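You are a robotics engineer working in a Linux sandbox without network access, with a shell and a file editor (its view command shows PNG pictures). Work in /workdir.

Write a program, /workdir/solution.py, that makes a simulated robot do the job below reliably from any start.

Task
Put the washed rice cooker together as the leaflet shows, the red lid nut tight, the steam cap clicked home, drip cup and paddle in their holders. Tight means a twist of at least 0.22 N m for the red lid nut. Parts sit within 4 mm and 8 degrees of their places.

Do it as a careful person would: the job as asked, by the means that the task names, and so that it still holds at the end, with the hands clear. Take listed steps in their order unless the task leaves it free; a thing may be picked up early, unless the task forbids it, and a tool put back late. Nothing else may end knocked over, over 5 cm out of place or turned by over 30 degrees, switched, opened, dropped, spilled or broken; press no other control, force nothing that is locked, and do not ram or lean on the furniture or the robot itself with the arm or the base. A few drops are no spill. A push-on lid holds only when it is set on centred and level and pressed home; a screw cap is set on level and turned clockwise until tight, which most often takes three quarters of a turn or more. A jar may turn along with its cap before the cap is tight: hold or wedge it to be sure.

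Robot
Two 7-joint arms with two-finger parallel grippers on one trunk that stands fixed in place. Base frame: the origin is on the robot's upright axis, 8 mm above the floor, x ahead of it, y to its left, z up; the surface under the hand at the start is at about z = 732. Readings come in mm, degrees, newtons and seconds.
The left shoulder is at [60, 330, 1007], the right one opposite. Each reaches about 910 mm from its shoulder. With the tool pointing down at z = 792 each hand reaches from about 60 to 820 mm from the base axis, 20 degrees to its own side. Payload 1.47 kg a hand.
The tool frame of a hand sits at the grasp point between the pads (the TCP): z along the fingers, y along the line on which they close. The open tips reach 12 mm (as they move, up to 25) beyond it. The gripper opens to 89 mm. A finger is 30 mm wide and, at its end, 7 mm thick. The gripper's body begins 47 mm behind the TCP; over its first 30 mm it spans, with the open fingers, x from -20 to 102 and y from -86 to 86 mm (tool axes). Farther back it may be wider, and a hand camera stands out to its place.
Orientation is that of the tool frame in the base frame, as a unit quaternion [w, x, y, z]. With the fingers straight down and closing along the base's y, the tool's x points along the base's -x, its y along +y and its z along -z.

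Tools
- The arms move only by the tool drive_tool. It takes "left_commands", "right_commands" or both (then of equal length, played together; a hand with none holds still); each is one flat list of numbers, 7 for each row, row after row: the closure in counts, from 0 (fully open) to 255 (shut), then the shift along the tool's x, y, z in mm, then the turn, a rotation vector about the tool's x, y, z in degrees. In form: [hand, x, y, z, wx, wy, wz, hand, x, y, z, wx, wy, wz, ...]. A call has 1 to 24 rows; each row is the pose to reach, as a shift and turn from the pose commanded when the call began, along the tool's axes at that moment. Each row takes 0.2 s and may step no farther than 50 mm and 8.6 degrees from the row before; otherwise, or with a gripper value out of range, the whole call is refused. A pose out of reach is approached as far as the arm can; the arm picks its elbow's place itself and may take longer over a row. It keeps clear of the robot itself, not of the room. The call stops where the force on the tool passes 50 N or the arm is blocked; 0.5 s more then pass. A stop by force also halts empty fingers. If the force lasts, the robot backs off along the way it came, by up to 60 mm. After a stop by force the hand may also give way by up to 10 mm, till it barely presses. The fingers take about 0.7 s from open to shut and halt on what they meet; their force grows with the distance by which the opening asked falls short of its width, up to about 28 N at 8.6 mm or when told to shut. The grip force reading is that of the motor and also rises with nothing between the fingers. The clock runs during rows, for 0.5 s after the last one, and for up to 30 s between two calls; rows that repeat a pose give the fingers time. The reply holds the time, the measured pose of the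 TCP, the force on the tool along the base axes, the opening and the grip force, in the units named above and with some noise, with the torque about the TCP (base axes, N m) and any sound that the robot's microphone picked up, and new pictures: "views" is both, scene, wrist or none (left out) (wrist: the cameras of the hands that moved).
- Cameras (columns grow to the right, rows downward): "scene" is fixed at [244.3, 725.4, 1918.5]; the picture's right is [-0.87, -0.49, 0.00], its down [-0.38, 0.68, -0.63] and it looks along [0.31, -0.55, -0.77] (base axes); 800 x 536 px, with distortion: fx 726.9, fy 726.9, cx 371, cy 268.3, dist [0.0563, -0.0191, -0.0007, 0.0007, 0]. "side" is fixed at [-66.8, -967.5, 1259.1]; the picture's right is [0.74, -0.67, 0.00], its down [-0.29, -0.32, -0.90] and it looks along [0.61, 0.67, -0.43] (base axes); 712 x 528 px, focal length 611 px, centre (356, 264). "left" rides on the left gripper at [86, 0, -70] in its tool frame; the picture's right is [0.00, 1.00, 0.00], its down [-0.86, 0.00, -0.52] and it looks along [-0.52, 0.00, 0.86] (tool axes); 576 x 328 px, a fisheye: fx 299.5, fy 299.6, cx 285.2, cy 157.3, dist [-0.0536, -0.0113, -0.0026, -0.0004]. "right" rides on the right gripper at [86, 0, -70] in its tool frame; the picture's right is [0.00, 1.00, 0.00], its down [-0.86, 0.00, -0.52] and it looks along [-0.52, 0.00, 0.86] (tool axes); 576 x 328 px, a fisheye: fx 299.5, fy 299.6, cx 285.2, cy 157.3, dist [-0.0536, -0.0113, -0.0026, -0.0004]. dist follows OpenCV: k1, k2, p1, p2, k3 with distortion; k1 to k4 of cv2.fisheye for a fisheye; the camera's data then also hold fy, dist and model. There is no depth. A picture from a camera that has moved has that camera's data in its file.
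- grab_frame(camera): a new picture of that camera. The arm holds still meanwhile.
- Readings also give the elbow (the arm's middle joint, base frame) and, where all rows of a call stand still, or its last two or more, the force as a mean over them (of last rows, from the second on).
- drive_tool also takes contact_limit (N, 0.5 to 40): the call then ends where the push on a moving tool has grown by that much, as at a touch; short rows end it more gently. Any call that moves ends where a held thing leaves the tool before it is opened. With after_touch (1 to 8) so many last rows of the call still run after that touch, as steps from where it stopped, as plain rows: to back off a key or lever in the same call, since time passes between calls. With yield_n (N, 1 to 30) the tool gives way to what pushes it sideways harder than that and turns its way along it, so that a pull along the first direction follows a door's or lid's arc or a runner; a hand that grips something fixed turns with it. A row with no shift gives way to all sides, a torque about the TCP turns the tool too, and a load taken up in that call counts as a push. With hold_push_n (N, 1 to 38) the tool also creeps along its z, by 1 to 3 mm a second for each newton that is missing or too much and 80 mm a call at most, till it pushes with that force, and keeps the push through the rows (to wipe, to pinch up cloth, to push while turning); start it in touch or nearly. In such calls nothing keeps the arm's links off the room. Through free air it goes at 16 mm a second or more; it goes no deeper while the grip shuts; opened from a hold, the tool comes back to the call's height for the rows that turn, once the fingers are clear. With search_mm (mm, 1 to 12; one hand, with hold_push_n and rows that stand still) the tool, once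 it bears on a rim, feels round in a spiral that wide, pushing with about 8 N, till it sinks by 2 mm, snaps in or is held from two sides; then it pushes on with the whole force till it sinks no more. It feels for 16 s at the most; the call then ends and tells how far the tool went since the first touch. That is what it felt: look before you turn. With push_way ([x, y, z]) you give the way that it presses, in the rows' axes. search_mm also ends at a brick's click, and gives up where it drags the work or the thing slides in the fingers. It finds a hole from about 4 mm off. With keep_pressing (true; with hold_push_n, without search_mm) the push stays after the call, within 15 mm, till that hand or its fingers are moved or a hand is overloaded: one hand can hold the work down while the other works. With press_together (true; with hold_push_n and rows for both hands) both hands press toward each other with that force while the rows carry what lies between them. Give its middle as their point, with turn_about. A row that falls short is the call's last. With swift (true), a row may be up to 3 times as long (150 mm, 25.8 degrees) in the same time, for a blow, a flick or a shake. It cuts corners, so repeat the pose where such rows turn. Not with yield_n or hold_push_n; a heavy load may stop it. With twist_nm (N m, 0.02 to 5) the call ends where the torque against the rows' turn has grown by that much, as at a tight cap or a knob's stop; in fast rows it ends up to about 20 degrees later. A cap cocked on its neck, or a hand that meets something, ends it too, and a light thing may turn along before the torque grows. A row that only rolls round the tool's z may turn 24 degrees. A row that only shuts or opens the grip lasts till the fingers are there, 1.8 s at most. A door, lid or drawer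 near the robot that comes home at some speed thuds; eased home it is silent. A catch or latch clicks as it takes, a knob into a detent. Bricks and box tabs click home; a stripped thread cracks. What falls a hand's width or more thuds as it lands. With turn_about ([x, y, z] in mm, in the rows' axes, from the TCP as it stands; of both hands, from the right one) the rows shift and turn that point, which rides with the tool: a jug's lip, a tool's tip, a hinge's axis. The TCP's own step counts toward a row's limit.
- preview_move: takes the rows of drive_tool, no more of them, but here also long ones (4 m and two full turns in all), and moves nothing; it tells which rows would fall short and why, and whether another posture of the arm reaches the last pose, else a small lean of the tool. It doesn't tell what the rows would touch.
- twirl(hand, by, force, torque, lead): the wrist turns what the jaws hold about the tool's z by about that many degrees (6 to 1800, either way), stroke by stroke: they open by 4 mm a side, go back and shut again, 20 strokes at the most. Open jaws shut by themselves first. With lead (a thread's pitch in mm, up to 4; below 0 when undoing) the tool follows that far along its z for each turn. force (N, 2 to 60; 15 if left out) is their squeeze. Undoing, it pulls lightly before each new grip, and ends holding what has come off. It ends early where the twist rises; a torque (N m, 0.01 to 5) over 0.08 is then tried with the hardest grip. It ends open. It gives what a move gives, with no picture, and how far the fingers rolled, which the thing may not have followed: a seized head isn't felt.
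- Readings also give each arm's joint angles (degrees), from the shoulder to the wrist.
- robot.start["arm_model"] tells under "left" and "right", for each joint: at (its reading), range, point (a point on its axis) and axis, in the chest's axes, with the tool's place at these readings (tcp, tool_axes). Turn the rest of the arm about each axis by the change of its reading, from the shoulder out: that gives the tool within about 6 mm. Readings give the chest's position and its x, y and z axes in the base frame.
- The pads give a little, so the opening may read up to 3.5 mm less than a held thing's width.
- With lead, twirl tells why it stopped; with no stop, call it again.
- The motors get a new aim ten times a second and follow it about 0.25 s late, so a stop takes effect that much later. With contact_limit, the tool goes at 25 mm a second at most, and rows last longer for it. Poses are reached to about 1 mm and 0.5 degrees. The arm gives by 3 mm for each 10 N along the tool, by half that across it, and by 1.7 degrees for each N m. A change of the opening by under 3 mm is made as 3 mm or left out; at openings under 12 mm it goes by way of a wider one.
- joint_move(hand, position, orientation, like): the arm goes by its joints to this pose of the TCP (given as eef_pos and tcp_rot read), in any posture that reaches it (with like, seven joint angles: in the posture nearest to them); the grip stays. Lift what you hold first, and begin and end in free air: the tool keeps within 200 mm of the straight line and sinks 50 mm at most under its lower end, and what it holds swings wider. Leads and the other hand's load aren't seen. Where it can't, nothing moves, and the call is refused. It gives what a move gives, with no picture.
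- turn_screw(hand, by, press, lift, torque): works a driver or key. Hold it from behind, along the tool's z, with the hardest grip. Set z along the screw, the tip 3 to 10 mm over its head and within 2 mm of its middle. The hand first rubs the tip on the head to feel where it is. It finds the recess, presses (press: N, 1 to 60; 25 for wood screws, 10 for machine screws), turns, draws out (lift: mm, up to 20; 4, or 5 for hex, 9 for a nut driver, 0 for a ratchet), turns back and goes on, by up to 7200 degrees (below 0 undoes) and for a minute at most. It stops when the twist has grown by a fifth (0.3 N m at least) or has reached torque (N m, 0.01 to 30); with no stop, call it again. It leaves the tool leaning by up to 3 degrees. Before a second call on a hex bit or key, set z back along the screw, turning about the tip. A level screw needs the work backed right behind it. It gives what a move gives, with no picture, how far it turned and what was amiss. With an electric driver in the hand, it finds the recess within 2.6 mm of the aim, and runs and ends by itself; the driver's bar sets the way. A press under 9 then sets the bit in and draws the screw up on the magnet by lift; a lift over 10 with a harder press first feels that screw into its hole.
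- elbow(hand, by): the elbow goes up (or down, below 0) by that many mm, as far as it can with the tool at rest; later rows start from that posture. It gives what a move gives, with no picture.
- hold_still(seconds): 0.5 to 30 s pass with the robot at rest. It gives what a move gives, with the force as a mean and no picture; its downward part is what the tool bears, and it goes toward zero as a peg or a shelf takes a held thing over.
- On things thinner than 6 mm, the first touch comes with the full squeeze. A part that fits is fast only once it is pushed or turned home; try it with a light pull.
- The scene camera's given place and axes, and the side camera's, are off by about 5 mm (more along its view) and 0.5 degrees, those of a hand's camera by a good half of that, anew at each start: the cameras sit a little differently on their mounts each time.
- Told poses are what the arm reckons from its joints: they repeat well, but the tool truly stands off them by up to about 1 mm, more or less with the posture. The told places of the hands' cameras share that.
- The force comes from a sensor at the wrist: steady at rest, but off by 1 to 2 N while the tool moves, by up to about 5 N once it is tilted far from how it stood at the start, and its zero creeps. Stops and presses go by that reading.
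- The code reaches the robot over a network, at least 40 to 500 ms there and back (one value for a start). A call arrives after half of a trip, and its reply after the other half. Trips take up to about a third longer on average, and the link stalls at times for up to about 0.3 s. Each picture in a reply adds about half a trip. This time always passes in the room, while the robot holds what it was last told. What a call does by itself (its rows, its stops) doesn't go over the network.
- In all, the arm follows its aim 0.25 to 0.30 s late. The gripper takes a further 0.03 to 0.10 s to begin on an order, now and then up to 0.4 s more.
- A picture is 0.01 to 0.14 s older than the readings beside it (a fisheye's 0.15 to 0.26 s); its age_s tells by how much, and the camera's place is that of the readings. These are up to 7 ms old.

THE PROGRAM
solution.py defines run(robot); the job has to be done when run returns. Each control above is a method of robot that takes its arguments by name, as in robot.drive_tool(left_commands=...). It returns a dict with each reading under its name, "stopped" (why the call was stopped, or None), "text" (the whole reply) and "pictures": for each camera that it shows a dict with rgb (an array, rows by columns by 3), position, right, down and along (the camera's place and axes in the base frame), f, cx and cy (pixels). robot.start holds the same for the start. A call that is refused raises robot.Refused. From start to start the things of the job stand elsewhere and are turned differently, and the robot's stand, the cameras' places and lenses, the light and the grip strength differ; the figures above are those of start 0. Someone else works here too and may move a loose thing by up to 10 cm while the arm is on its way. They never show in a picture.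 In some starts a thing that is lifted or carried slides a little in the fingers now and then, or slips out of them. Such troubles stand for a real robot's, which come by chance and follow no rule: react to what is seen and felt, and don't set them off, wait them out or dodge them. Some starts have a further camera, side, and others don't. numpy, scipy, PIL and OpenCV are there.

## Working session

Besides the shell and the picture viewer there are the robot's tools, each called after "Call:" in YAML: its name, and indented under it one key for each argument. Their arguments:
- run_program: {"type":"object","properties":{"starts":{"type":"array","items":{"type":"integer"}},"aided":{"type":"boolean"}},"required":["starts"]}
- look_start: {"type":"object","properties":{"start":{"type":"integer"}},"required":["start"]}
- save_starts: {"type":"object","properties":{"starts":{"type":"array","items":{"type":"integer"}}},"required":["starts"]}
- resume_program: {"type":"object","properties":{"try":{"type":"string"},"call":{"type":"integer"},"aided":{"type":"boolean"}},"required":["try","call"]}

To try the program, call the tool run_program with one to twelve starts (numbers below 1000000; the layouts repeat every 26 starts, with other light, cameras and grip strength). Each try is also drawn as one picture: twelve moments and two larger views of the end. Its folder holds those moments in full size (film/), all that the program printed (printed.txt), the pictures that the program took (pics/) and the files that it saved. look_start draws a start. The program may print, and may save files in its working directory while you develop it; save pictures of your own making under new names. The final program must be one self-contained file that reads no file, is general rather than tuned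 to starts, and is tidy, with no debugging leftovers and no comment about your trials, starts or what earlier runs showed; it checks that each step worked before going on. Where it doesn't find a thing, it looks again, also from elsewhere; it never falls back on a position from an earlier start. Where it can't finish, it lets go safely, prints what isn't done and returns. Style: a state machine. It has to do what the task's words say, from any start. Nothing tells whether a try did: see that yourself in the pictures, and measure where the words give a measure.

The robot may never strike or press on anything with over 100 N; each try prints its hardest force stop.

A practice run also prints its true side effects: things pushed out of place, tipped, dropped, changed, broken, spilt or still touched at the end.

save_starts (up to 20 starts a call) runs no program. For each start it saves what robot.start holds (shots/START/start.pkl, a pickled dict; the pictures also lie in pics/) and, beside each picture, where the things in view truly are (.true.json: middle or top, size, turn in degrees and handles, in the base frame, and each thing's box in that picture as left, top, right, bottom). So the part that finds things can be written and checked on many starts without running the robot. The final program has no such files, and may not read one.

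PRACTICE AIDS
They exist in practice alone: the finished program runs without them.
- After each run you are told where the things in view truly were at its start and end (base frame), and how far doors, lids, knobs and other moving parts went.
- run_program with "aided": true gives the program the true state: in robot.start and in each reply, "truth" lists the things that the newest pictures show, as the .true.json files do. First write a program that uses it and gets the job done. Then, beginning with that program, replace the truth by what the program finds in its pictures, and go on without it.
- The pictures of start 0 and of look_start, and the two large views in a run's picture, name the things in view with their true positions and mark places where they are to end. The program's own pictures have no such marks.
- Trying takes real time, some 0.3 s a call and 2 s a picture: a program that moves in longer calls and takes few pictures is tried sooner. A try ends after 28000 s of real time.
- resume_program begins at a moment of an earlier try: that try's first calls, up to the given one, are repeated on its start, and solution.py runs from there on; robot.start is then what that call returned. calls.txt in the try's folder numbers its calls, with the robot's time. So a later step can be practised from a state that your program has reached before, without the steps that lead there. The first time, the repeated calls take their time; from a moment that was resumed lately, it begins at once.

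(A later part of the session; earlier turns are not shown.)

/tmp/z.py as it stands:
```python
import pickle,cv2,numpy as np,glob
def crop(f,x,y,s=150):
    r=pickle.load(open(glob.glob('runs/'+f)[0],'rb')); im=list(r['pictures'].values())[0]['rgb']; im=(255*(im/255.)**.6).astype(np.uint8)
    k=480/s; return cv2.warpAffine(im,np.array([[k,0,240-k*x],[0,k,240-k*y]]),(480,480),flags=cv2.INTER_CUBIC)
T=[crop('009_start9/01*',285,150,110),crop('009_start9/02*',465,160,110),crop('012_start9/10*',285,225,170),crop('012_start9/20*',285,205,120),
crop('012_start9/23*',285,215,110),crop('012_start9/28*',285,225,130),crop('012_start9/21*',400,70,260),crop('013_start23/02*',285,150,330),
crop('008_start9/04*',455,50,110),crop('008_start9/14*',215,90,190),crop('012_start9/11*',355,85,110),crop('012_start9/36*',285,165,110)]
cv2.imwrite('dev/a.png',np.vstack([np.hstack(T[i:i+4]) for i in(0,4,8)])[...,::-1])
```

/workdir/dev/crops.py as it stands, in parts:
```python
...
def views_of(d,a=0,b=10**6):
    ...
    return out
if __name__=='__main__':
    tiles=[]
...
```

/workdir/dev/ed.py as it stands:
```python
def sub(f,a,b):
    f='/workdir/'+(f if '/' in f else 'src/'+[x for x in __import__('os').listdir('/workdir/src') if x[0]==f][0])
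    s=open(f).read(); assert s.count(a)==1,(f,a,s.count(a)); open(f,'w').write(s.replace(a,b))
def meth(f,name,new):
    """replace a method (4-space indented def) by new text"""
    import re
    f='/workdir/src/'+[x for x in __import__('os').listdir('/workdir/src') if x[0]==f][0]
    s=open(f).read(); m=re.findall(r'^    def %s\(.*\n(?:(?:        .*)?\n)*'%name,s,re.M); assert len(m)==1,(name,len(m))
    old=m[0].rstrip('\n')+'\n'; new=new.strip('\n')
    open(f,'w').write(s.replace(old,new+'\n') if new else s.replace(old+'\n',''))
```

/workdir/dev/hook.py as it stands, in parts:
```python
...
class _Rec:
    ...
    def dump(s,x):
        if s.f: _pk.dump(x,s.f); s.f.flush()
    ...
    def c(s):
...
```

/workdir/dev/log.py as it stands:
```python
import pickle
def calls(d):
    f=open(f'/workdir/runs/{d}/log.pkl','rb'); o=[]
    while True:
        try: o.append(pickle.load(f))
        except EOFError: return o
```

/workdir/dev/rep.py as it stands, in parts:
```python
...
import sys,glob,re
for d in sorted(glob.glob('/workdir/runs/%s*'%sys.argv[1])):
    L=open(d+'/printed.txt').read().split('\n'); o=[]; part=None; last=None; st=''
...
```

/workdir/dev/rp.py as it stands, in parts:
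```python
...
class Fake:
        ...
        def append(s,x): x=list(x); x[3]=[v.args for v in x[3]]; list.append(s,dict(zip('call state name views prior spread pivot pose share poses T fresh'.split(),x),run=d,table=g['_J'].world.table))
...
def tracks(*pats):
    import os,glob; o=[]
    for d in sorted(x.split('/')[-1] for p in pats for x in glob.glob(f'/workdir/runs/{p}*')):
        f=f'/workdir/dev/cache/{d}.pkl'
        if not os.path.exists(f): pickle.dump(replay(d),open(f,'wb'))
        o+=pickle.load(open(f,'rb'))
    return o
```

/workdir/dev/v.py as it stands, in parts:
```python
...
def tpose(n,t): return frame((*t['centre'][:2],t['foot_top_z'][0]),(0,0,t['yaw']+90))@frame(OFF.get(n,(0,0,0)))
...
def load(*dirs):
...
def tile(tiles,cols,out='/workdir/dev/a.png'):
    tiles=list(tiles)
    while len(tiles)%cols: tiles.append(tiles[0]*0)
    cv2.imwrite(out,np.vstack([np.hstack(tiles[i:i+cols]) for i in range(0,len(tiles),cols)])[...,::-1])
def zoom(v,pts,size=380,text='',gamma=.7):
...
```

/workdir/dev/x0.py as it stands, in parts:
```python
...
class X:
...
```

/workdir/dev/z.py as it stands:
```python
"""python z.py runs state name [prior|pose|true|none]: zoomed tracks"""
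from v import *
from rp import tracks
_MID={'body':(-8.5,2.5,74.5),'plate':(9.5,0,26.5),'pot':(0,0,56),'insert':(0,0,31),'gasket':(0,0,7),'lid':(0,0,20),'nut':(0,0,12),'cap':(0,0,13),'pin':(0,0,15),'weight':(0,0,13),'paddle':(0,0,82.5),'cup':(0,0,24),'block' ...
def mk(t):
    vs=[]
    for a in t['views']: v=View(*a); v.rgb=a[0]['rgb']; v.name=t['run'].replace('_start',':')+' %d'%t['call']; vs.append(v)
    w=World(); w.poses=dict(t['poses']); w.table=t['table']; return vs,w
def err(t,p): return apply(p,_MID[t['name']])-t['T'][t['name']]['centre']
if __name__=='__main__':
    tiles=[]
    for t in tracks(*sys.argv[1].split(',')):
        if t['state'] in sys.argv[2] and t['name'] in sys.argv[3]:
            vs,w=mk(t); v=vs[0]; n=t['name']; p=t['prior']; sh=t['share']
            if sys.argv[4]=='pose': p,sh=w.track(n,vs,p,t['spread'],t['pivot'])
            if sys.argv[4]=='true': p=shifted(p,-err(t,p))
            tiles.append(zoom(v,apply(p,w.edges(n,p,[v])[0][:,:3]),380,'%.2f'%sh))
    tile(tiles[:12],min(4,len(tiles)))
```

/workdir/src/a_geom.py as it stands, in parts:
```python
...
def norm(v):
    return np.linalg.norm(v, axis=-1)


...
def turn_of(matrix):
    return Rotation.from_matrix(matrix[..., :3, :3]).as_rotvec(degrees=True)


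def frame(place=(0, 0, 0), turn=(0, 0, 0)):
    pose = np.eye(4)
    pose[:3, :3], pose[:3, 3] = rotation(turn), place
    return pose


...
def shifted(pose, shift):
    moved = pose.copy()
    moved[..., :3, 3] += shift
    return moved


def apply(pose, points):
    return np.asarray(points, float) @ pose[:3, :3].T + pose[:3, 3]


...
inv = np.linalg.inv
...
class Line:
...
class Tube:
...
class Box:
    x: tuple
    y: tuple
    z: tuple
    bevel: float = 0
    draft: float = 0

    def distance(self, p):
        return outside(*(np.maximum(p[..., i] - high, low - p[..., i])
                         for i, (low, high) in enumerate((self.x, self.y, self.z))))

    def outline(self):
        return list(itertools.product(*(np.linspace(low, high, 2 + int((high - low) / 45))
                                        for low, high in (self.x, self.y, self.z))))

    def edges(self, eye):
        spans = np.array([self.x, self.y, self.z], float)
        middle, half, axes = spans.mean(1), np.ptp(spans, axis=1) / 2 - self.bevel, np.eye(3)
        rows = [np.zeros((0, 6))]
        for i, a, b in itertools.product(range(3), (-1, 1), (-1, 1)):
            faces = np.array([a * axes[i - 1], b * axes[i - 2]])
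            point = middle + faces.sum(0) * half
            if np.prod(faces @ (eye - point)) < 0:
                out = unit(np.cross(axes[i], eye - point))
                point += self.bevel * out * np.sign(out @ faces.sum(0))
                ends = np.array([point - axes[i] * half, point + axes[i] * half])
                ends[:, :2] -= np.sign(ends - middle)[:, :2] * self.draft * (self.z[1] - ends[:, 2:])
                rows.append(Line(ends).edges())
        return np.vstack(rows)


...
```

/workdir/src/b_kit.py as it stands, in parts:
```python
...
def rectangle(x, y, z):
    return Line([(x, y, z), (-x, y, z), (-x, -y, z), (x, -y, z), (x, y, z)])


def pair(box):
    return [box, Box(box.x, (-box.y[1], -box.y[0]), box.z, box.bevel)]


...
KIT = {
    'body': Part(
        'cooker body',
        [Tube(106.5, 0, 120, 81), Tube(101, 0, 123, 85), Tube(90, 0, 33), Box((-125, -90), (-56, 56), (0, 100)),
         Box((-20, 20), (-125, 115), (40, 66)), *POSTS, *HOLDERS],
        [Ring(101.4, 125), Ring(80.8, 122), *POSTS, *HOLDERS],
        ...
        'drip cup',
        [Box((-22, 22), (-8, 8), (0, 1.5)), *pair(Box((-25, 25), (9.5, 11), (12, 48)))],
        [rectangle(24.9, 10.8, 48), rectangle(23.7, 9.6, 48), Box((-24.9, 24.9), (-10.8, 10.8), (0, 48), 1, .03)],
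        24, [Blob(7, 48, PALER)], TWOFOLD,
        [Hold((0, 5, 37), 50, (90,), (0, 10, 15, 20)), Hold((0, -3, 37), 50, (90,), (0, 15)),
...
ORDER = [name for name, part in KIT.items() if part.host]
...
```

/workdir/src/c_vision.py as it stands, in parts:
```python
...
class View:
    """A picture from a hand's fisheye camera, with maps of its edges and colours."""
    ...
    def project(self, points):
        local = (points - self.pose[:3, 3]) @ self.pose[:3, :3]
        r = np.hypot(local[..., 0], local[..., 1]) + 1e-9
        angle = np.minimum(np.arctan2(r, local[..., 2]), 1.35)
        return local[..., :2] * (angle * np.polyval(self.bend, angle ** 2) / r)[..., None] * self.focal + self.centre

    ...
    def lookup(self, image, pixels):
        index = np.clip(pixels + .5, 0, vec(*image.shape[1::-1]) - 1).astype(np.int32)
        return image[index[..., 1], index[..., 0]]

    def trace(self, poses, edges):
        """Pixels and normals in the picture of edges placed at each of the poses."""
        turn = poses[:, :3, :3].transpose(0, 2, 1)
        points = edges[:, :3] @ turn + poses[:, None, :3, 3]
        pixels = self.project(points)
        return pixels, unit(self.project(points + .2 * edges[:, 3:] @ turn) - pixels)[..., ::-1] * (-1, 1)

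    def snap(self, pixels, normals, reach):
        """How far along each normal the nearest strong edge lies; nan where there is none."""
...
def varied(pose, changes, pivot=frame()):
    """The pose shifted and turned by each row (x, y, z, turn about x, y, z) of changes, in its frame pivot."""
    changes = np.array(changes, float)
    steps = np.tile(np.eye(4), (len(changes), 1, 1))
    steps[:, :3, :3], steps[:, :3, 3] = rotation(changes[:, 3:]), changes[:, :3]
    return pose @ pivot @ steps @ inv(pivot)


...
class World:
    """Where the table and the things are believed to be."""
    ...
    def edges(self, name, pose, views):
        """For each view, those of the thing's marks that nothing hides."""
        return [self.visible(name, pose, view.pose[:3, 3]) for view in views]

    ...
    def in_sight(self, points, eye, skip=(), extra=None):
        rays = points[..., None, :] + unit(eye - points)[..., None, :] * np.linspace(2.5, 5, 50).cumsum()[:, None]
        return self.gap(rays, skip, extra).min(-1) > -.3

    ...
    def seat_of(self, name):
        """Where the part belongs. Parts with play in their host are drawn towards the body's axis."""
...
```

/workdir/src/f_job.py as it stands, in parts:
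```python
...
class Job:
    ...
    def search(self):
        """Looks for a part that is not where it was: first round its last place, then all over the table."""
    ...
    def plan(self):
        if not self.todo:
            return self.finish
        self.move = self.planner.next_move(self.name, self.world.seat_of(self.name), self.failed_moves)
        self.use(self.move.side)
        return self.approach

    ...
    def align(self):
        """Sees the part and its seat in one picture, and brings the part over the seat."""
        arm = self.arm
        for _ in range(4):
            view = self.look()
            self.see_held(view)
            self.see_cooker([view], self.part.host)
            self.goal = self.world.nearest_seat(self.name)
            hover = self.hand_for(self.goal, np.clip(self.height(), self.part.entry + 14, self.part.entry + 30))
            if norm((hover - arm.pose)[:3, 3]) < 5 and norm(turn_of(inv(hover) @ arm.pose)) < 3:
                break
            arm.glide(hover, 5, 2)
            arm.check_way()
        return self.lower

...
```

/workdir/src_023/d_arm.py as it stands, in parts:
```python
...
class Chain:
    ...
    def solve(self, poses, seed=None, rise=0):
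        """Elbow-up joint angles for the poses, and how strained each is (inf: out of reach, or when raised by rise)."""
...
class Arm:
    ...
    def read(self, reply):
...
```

```bash
cd /workdir/dev; ls cache; cat > h4.py <<'E'
from v import *
from crops import views_of
import pickle,os
def cupviews():
    f='cache/cupviews.pkl'
    if os.path.exists(f): return pickle.load(open(f,'rb'))
    out=[]
    for d in sorted(x.split('/')[-1] for p in ('021','022') for x in glob.glob('/workdir/runs/%s*'%p)):
        L=open('/workdir/runs/%s/printed.txt'%d).read()
        import re
        m=re.search(r"== plan \['cup'\] call (\d+)",L)
        if not m: continue
        for v in views_of(d,int(m[1])):
            if 'cup' in v.T and norm(v.pose[:3,3]-v.T['cup']['centre'])<260: v.name=d[1:3]+':'+d[9:]+' '+v.name; out.append(v.__dict__)
    pickle.dump(out,open(f,'wb')); return out
V=[]
for d in cupviews(): v=View.__new__(View); v.__dict__=d; V.append(v)
def tp(v): t=v.T['cup']; return frame(t['centre'],(0,0,t['yaw']+90))@frame((0,0,-24))
if __name__=='__main__':
    H=[v for v in V if norm(v.pose[:3,3]-v.T['cup']['centre'])<165]; print(len(V),len(H))
    tile([zoom(v,apply(tp(v),World().edges('cup',tp(v),[v])[0][:,:3]),390,'t%d'%v.T['cup']['tilt']) for v in H[:12]],4)
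E
python h4.py
```

```text
020_start19.pkl
020_start2.pkl
020_start23.pkl
020_start9.pkl
022_start0.pkl
022_start1.pkl
022_start10.pkl
022_start11.pkl
022_start12.pkl
022_start3.pkl
022_start4.pkl
022_start5.pkl
022_start6.pkl
022_start7.pkl
022_start8.pkl
022_start9.pkl
33 10
```

View /workdir/dev/a.png

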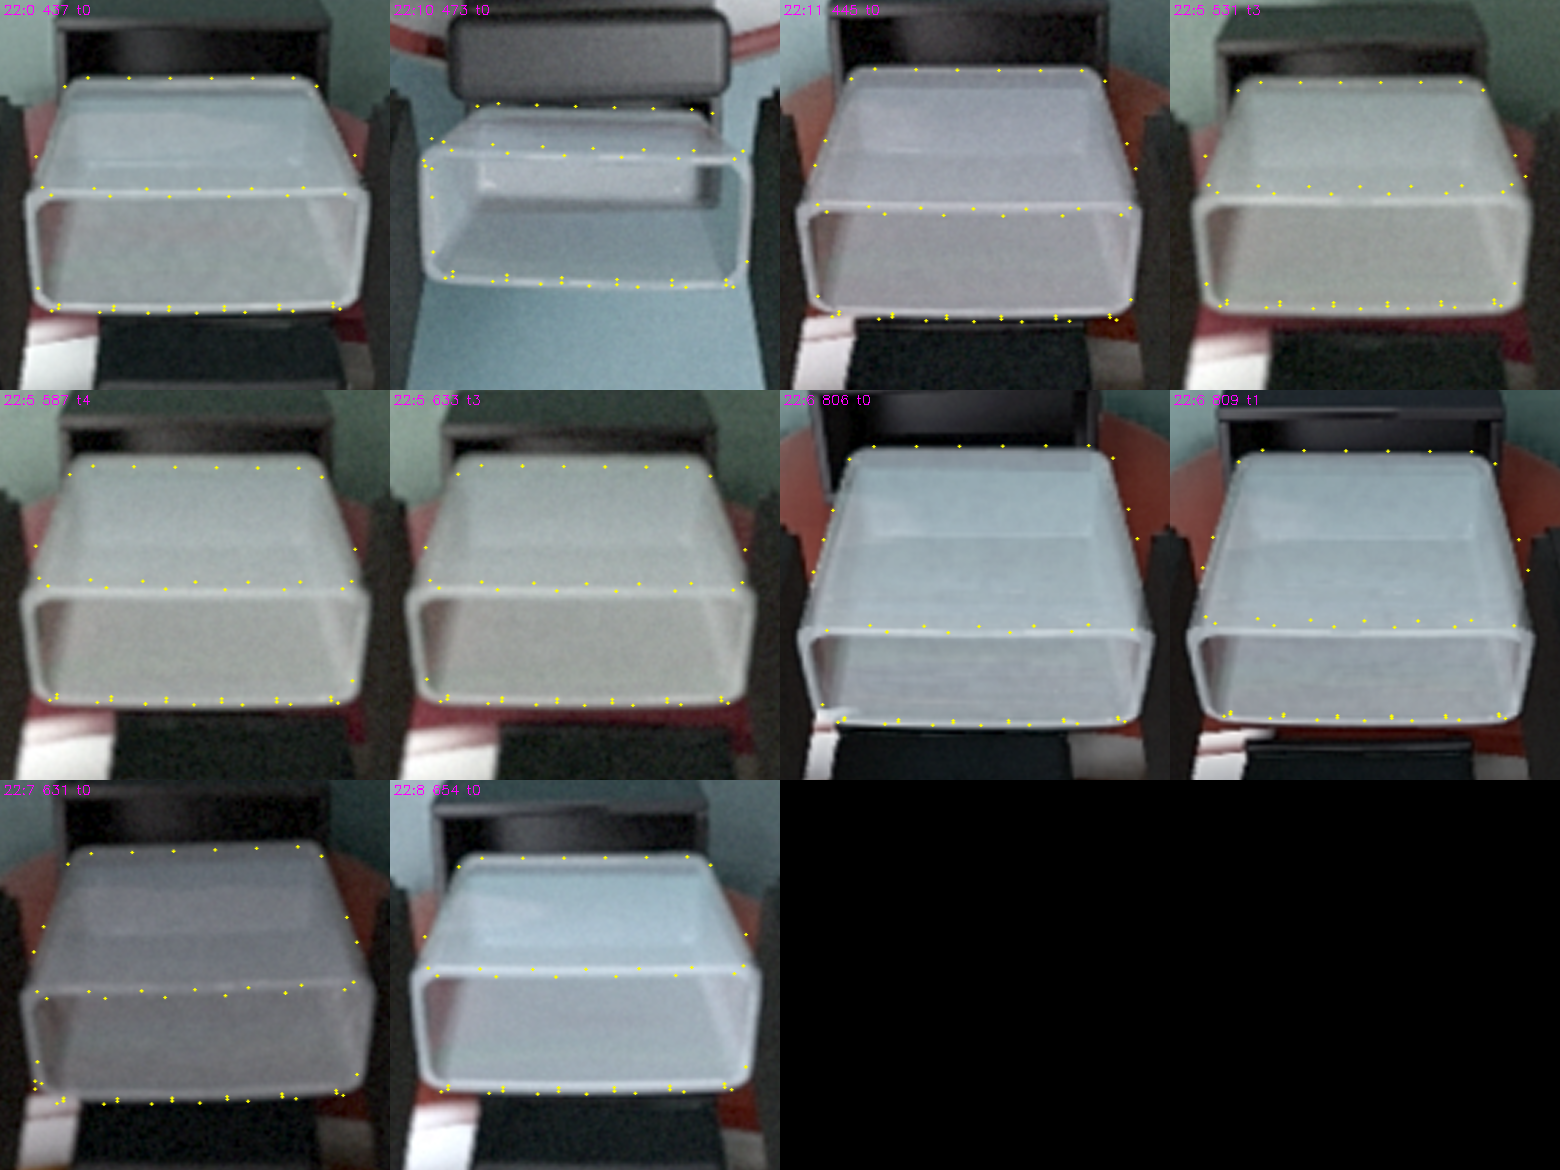

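```bash
cd /workdir/dev; python - <<'E'
from ed import *
sub('a',"""    draft: float = 0

""","""    draft: float = 0
    ways: tuple = (0, 1, 2)

""")
sub('a',"itertools.product(range(3), (-1, 1), (-1, 1))","itertools.product(self.ways, (-1, 1), (-1, 1))")
E
cat > h5.py <<'E'
from h4 import *
from scipy.optimize import least_squares
U=[v for v in V if v.T['cup']['tilt']==0]
def marks(p):
    ox,oy,wall,fy,r,dr,top,zf=p
    return [rectangle(ox,oy,top),rectangle(ox-wall,oy-wall,top),rectangle(ox-oy+fy,fy,zf),Box((-ox,ox),(-oy,oy),(0,48),r,dr,(2,))]
def world(v):
    w=World()
    if 'body' in v.T: w.poses['body']=tpose('body',v.T['body']); w.poses['pot']=w.poses['body']@KIT['pot'].seat
    return w
p=np.array([24.9,10.8,1.2,9.3,3.5,.035,48,0]); P=[tp(v) for v in U]
for it in range(8):
    KIT['cup'].marks=marks(p); A=[];B=[]
    H=np.zeros((8,8)); g=np.zeros(8); rs=[]
    for k,v in enumerate(U):
        w=world(v); eye=apply(inv(P[k]),v.pose[:3,3])
        E=lambda q:np.vstack([m.edges(eye) for m in marks(q)])
        e=E(p); ok=w.in_sight(apply(P[k],e[:,:3]),v.pose[:3,3],extra={'cup':P[k]})
        px,n=v.trace(P[k][None],e); px,n=px[0],n[0]; ok&=v.lookup(v.clear,px)>0
        if ok.sum()<10: continue
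        off=v.snap(px,n,2 if it>1 else 3); ok&=np.isfinite(off)
        J=[]
        for d in np.eye(8)*1e-4:
            e2=E(p+d); J.append(((v.project(apply(P[k],e2[:,:3]))-px)*n).sum(1)/1e-4 if len(e2)==len(e) else 0*off)
        for q in varied(P[k],np.eye(6)*.01): J.append(((v.project(apply(q,e[:,:3]))-px)*n).sum(1)/.01)
        J=np.array(J).T[ok]; o=off[ok]; W=1/(1+(o/(1.5 if it<3 else .8))**2)**2/.25
        aw=inv(tp(v))@P[k]; S=1/np.array([.7,.7,.6,.3,.3,.4])**2
        Hh=J.T@(J*W[:,None]); gg=J.T@(W*o); Hh[8:,8:]+=np.diag(S); gg[8:]-=S*np.r_[aw[:3,3],turn_of(aw)]
        K=inv(Hh[8:,8:]); H+=Hh[:8,:8]-Hh[:8,8:]@K@Hh[8:,:8]; g+=gg[:8]-Hh[:8,8:]@K@gg[8:]
        P[k]=varied(P[k],[K@gg[8:]])[0]; rs+=list(o)
    H+=np.diag(1/np.array([1,1,1,1,2,.03,1,1])**2)
    if it>0: p=p+np.linalg.solve(H,g)
    print(p.round(3).tolist(),np.sqrt(np.diag(inv(H))),np.median(np.abs(rs)).round(2))
print(np.array([(P[k]-tp(v))[:3,3] for k,v in enumerate(U)]).mean(0))
I=[k for k,v in enumerate(U) if norm(v.pose[:3,3]-v.T['cup']['centre'])<165][:4]+[k for k,v in enumerate(U) if norm(v.pose[:3,3]-v.T['cup']['centre'])>165][:8]
tile([zoom(U[k],apply(P[k],world(U[k]).edges('cup',P[k],[U[k]])[0][:,:3]),300) for k in I],4)
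E
python h5.py
```

```text
[24.9, 10.8, 1.2, 9.3, 3.5, 0.035, 48.0, 0.0] [0.05 0.03 0.03 0.04 0.36 0.   0.3  0.39] 0.81
[24.783, 10.711, 1.02, 9.306, 3.039, 0.03, 47.861, 0.35] [0.05 0.03 0.03 0.04 0.3  0.   0.29 0.38] 0.63
[24.741, 10.693, 0.968, 9.313, 3.026, 0.023, 47.826, 0.459] [0.05 0.03 0.02 0.03 0.33 0.   0.29 0.38] 0.58
[24.772, 10.715, 1.036, 9.338, 3.404, 0.02, 47.79, 0.415] [0.05 0.03 0.03 0.04 0.37 0.   0.3  0.39] 0.56
[24.816, 10.721, 1.109, 9.343, 3.666, 0.018, 47.752, 0.371] [0.05 0.03 0.03 0.04 0.4  0.   0.3  0.38] 0.52
[24.865, 10.72, 1.193, 9.342, 3.904, 0.018, 47.701, 0.336] [0.05 0.03 0.03 0.04 0.35 0.   0.3  0.39] 0.48
[24.913, 10.717, 1.292, 9.339, 4.224, 0.015, 47.626, 0.317] [0.05 0.03 0.03 0.04 0.29 0.   0.3  0.39] 0.44
[24.94, 10.717, 1.391, 9.34, 4.379, 0.014, 47.557, 0.324] [0.05 0.03 0.03 0.04 0.24 0.   0.29 0.39] 0.38
[ 0.07 -0.03 -0.11]
```

View /workdir/dev/a.png

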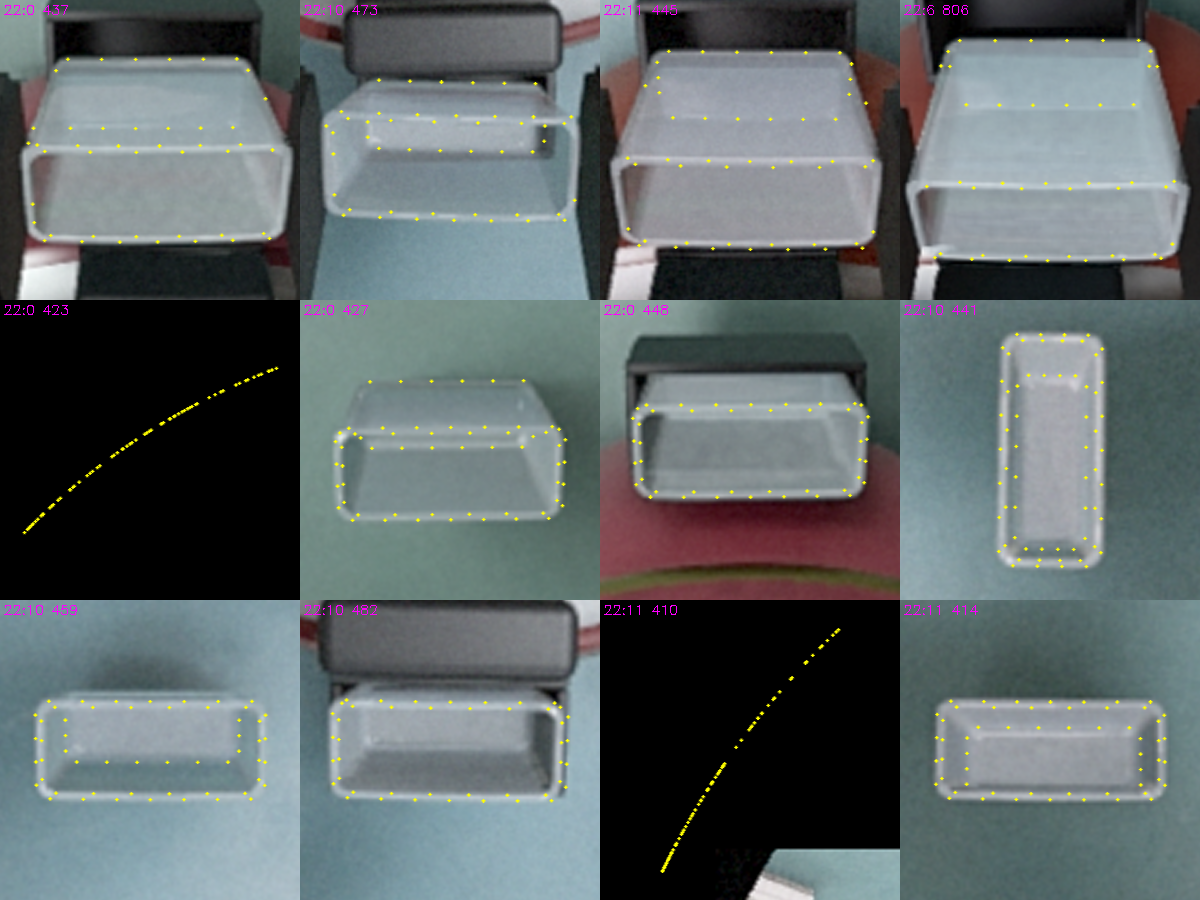

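```bash
cd /workdir/dev; sed -i 's/p=np.array(\[24.9,10.8,1.2,9.3,3.5,.035,48,0\])/KIT["cup"].solids[1:]=pair(Box((-22,22),(9.5,10.7),(12,47.5))); p=np.array([25,10.8,1.7,9.3,4,.03,47.6,0])/; s/range(8):/range(12):/; s/^    print(p.round/    if it%4==3: print(p.round/' h5.py; python h5.py
```

```text
[24.802, 10.764, 1.549, 9.329, 3.404, 0.024, 47.28, 0.519] [0.05 0.03 0.02 0.04 0.15 0.   0.29 0.38] 0.28
[24.781, 10.79, 1.603, 9.317, 3.324, 0.023, 47.315, 0.557] [0.05 0.03 0.02 0.04 0.16 0.   0.29 0.38] 0.19
[24.767, 10.793, 1.609, 9.315, 3.281, 0.023, 47.326, 0.541] [0.05 0.03 0.02 0.04 0.16 0.   0.29 0.38] 0.18
[ 0.01  0.08 -0.  ]
```

View /workdir/dev/a.png

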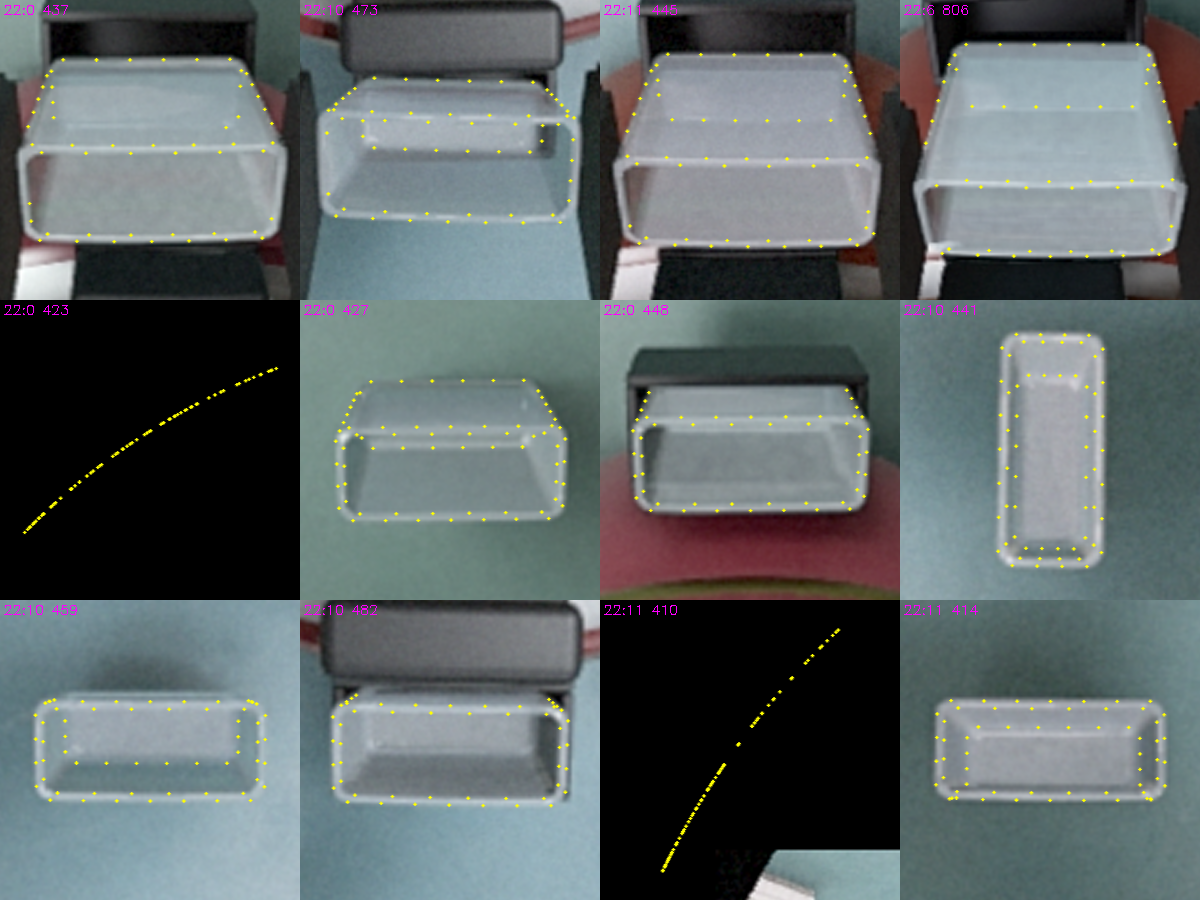

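```bash
cd /workdir/dev; python - <<'E'
from ed import *
sub('b',"""        [Box((-22, 22), (-8, 8), (0, 1.5)), *pair(Box((-25, 25), (9.5, 11), (12, 48)))],
        [rectangle(24.9, 10.8, 48), rectangle(23.7, 9.6, 48), Box((-24.9, 24.9), (-10.8, 10.8), (0, 48), 1, .03)],
""","""        [Box((-22, 22), (-8, 8), (0, 1.5)), *pair(Box((-22, 22), (9.5, 10.7), (12, 47.5))),
         *(Box(x, (-8, 8), (12, 47.5)) for x in ((-24.7, -23.5), (23.5, 24.7)))],
        [rectangle(24.8, 10.8, 47.4), rectangle(23.2, 9.2, 47.4), rectangle(23.3, 9.3, .5),
         Box((-24.8, 24.8), (-10.8, 10.8), (0, 48), 3.3, draft=.023, ways=(2,))],
""")
sub('b',"Tube(106.5, 0, 120, 81)","Tube(108, 0, 118, 81)")
E
cat > cal.py <<'E'
"""joint calibration of a part's marks on logged tracks"""
from z import *
def gather(name,runs=('022',),states=('approach','see_held','sight','see_cooker'),least=.5,maxn=60):
    T=[t for t in tracks(*runs) if t['name']==name and name in t['fresh'] and t['share']>least and len(t['views'])==1 and norm(err(t,t['pose']))<4]
    T=T[::1+len(T)//maxn]; O=[]
    for t in T:
        vs,w=mk(t); O.append((vs[0],w,t))
    return O
def calibrate(name,O,marks,p,sig,its=12,tilt=(1,1),show=12,size=300):
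    p=np.array(p,float); m=len(p); P=[shifted(t['pose'],-err(t,t['pose'])) for v,w,t in O]; P0=[x.copy() for x in P]; M=frame(_MID[name]); p0=p.copy()
    for it in range(its):
        KIT[name].marks=marks(p); H=np.zeros((m,m)); g=np.zeros(m); rs=[]; sh=[]
        for k,(v,w,t) in enumerate(O):
            eye=apply(inv(P[k]),v.pose[:3,3]); E=lambda q:np.vstack([x.edges(eye) for x in marks(q)])
            e=E(p); ok=w.in_sight(apply(P[k],e[:,:3]),v.pose[:3,3],extra={name:P[k]})
            px,n=v.trace(P[k][None],e); px,n=px[0],n[0]; ok&=v.lookup(v.clear,px)>0
            if ok.sum()<8: continue
            off=v.snap(px,n,2 if it>3 else 3); sh.append((abs(off[ok])<1).mean()); ok&=np.isfinite(off); J=[]
            for d in np.eye(m)*1e-4:
                e2=E(p+d); J.append(((v.project(apply(P[k],e2[:,:3]))-px)*n).sum(1)/1e-4 if len(e2)==len(e) else 0*px[:,0])
            for q in varied(P[k],np.eye(6)*.01,M): J.append(((v.project(apply(q,e[:,:3]))-px)*n).sum(1)/.01)
            J=np.array(J).T[ok]; o=off[ok]; W=1/(1+(o/(1.5 if it<5 else .8))**2)**2/.25
            aw=inv(P0[k]@M)@P[k]@M; free=t['state']=='see_held' or t['T'][name]['tilt']>0; S=1/np.array([.7,.7,.6,*(tilt if free else (.1,.1)),1])**2
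            Hh=J.T@(J*W[:,None]); gg=J.T@(W*o); Hh[m:,m:]+=np.diag(S); gg[m:]-=S*np.r_[aw[:3,3],turn_of(aw)]
            K=inv(Hh[m:,m:]); H+=Hh[:m,:m]-Hh[:m,m:]@K@Hh[m:,:m]; g+=gg[:m]-Hh[:m,m:]@K@gg[m:]
            P[k]=varied(P[k],[K@gg[m:]],M)[0]; rs+=list(o)
        H+=np.diag(1/np.array(sig)**2); g-=(p-p0)/np.array(sig)**2
        if it>1: p=p+np.linalg.solve(H,g)
        if it%4==3 or it==1: print(p.round(2).tolist(),'res',np.median(np.abs(rs)).round(2),'share',np.percentile(sh,(10,50)).round(2))
    print('sd',np.sqrt(np.diag(inv(H))),len(O))
    I=np.linspace(0,len(O)-1,show).astype(int)
    if show: tile([zoom(O[k][0],apply(P[k],O[k][1].edges(name,P[k],[O[k][0]])[0][:,:3]),size,O[k][2]['state'][:5]) for k in I],4)
    return p
from z import _MID
E
cat > h6.py <<'E'
from cal import *
O=gather('paddle')
def marks(p):
    hx,hy,top,bev,foot,by,z1,z2,ny=p
    return [Box((-hx,hx),(-hy,hy),(80,top),bev),Line([(0,-22,foot),(0,22,foot)]),*(Line([(0,s*by,12),(0,s*by,z1),(0,s*ny,z2)]) for s in(-1,1))]
calibrate('paddle',O,marks,[5.2,10,165,3,-.3,27.8,54.5,81,10],[1]*9,size=380)
E
python h6.py
```

```text
[5.2, 10.0, 165.0, 3.0, -0.3, 27.8, 54.5, 81.0, 10.0] res 0.51 share [0.39 0.6 ]
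[6.57, 9.78, 164.41, 2.17, -0.73, 28.18, 54.49, 80.97, 9.96] res 0.51 share [0.56 0.65]
[6.83, 9.72, 164.41, 2.03, -0.37, 28.1, 54.66, 80.98, 9.97] res 0.36 share [0.55 0.66]
[6.97, 9.68, 164.35, 2.06, -0.39, 28.11, 54.65, 80.97, 9.95] res 0.32 share [0.58 0.68]
sd [0.52 0.05 0.23 0.48 0.4  0.05 0.15 0.82 0.57] 26
```

View /workdir/dev/a.png

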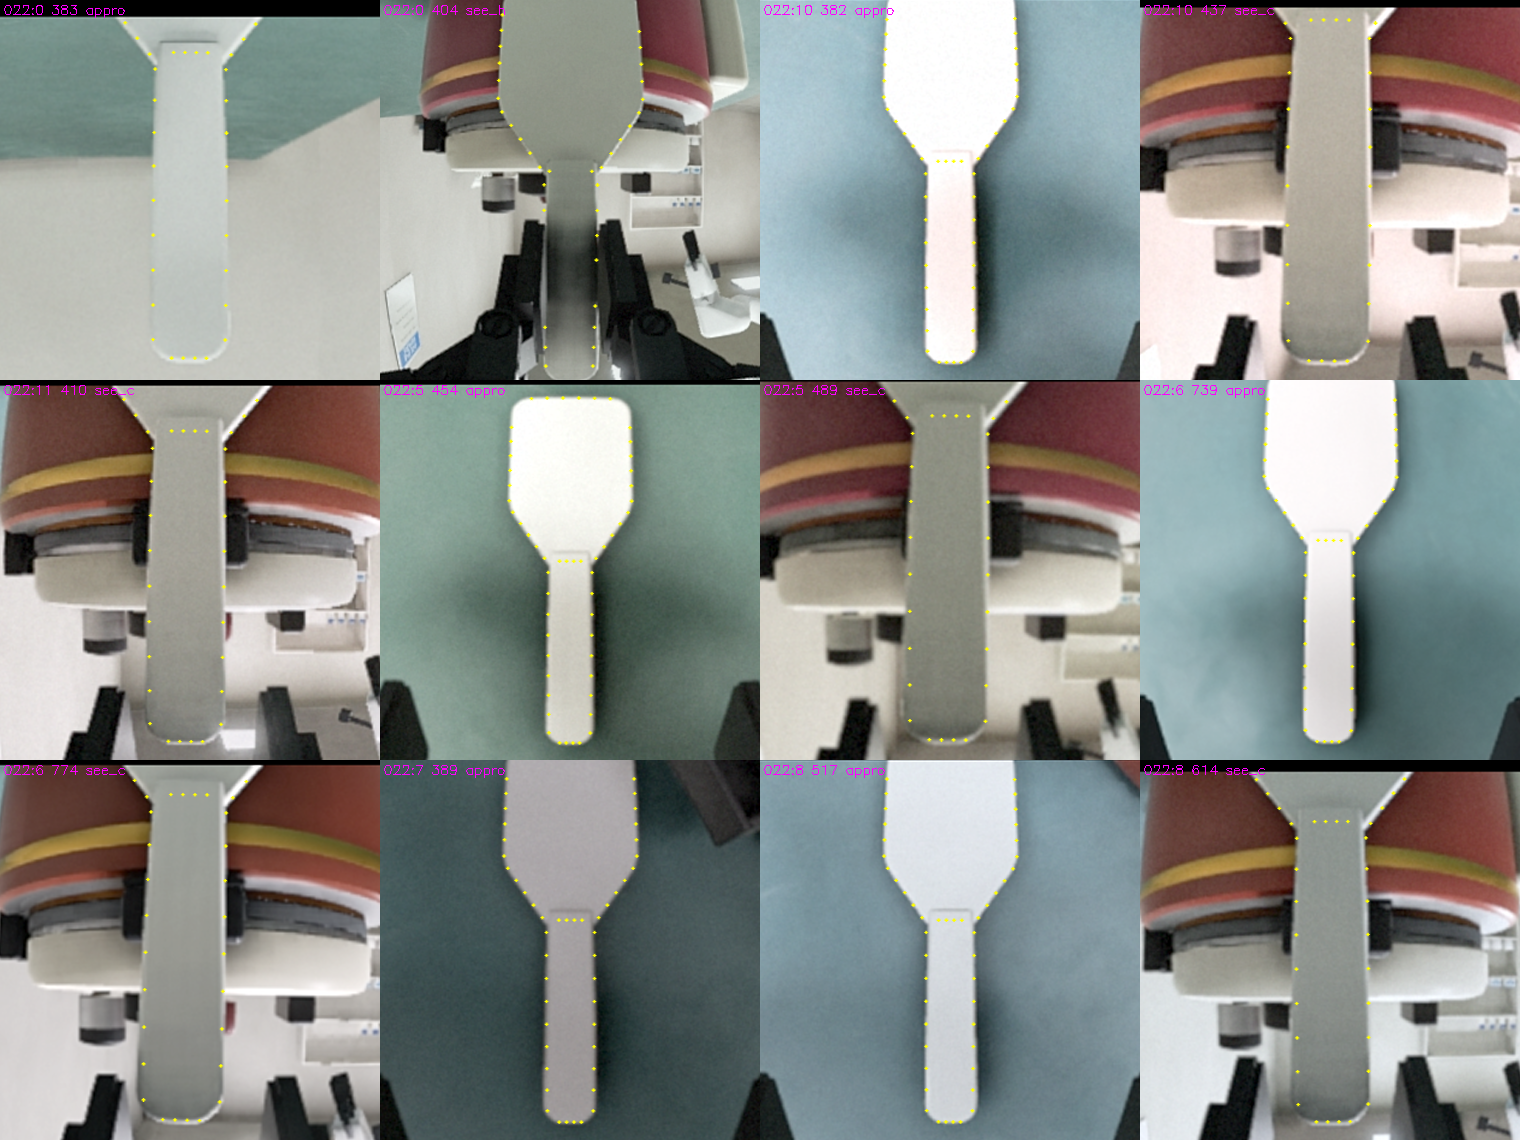

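```bash
cd /workdir/dev; python - <<'E'
from ed import *
sub('dev/cal.py'," and len(t['views'])==1 and"," and")
sub('dev/cal.py',"O.append((vs[0],w,t))","O+=[(v,w,t) for v in vs]")
E
cat > h6.py <<'E'
from cal import *
O=gather('paddle',('022',),maxn=14)+gather('paddle',('029','026'),least=.4,maxn=12)
KIT['paddle'].solids=[Box((-2, 2), (-27.5, 27.5), (0, 56)), Box((-4, 4), (-8.5, 8.5), (56, 164))]
def marks(p):
    hx,hy,top,bev,foot,by,z1,z2,ny,dr,low=p
    return [Box((-hx,hx),(-hy,hy),(80,160),bev,(0,dr/100),(2,)),Box((-hx,hx),(-7,7),(low,top),bev,0,(1,)),Line([(0,-20,foot),(0,20,foot)]),*(Line([(0,s*by,10),(0,s*by,z1),(0,s*ny,z2)]) for s in(-1,1))]
calibrate('paddle',O,marks,[5.2,10.2,165,2,-.3,27.8,54.5,81,9.5,1,76],[1]*11,size=380,tilt=(1,2))
E
python h6.py
```

```text
[5.2, 10.2, 165.0, 2.0, -0.3, 27.8, 54.5, 81.0, 9.5, 1.0, 76.0] res 0.47 share [0.6 0.7]
[6.13, 10.36, 164.31, 1.36, -1.15, 28.16, 54.41, 81.1, 9.65, 1.76, 76.28] res 0.42 share [0.6 0.8]
[6.28, 10.45, 164.1, 0.99, -1.18, 28.2, 54.28, 81.1, 9.64, 2.0, 76.35] res 0.25 share [0.8 0.9]
[6.29, 10.46, 164.1, 1.02, -1.23, 28.21, 54.25, 81.1, 9.64, 2.03, 76.37] res 0.21 share [0.8 0.9]
sd [0.5 0.  0.2 0.8 0.6 0.1 0.2 0.8 0.6 0.1 0.1] 24
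```

View /workdir/dev/a.png

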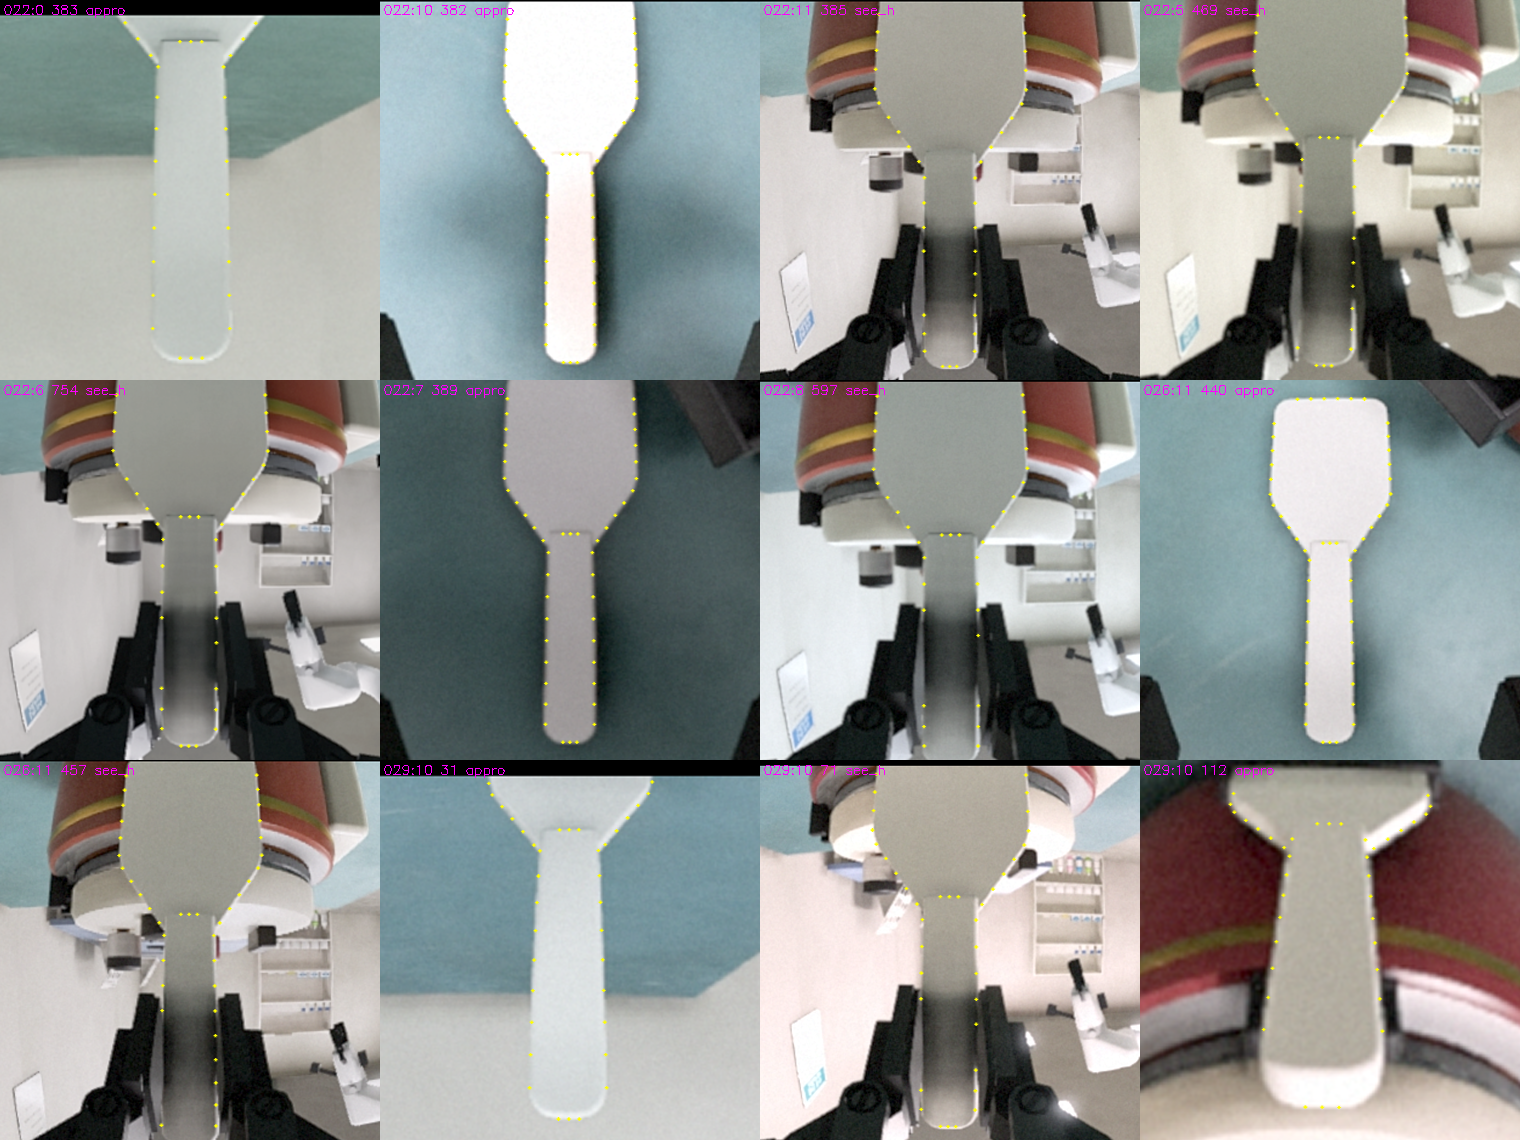

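```bash
cd /workdir/dev; cat > h6.py <<'E'
from cal import *
from crops import views_of
O=gather('paddle',('022',),maxn=14)+gather('paddle',('029','026'),least=.4,maxn=12); X=[]
for d in('029_start10','022_start0','022_start11','026_start11'):
  for v in views_of(d,80):
    if 'paddle' in v.T and 'body' in v.T:
        t=v.T['paddle']; S=tpose('body',v.T['body'])@KIT['paddle'].seat; c=apply(inv(S),t['centre'])
        if norm(c-(0,0,82))<9 and 200<norm(v.pose[:3,3]-t['centre'])<360 and v.lookup(v.clear,v.project(np.array(t['centre']))):
            P=S@frame(c,(0,np.sign(c[0])*t['tilt'],0))@frame((0,0,-82.5)); w=World(); w.poses={'body':tpose('body',v.T['body'])}
            for n in ORDER[:5]: w.poses[n]=w.seat_of(n)
            X.append((v,w,dict(pose=P,name='paddle',T=v.T,state='insp')))
print(t,len(X))
KIT['paddle'].solids=[Box((-2, 2), (-27.5, 27.5), (0, 56)), Box((-4, 4), (-8.5, 8.5), (56, 164))]
def marks(p):
    hx,hy,top,bev,foot,by,z1,z2,ny,dr,low,bx,bd=p
    return [Box((-hx,hx),(-hy,hy),(80,160),bev,(0,dr/100),(2,)),Box((-hx,hx),(-7,7),(low,top),bev,0,(1,)),Line([(0,-20,foot),(0,20,foot)]),Box((-bx,bx),(-by,by),(8,z1),1,(0,bd/100),(2,)),*(Line([(x,s*by,z1),(x,s*ny,z2)]) for s in(-1,1) for x in(-bx+.5,bx-.5))]
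if __name__=='__main__':
    O=X+O[:0]+O; calibrate('paddle',O,marks,[5.2,10.4,164.5,2,-.3,28,54.5,81,9.5,1.8,76,2.5,0],[1]*13,size=330,tilt=(.5,1),show=16)
E
python h6.py
```

```text
{'name': 'rice paddle', 'centre': [664.0, -350.0, 854.0], 'size': [56.0, 10.0, 165.0], 'yaw': 172.0, 'tilt': 6, 'foot_top_z': [771.0, 937.0]} 12
[5.2, 10.4, 164.5, 2.0, -0.3, 28.0, 54.5, 81.0, 9.5, 1.8, 76.0, 2.5, 0.0] res 0.39 share [0.56 0.76]
[4.79, 10.56, 164.48, 0.94, -0.6, 27.8, 54.92, 81.0, 9.51, 2.06, 75.99, 2.99, 0.13] res 0.33 share [0.72 0.82]
[4.53, 10.64, 164.56, 0.65, -0.46, 27.75, 54.7, 80.97, 9.45, 2.16, 75.97, 3.17, 0.28] res 0.23 share [0.77 0.84]
[4.57, 10.65, 164.59, 0.77, -0.46, 27.76, 54.58, 80.96, 9.45, 2.18, 75.98, 3.19, 0.33] res 0.22 share [0.77 0.84]
sd [0.13 0.04 0.15 0.29 0.48 0.05 0.16 0.82 0.57 0.07 0.13 0.04 0.21] 36
```

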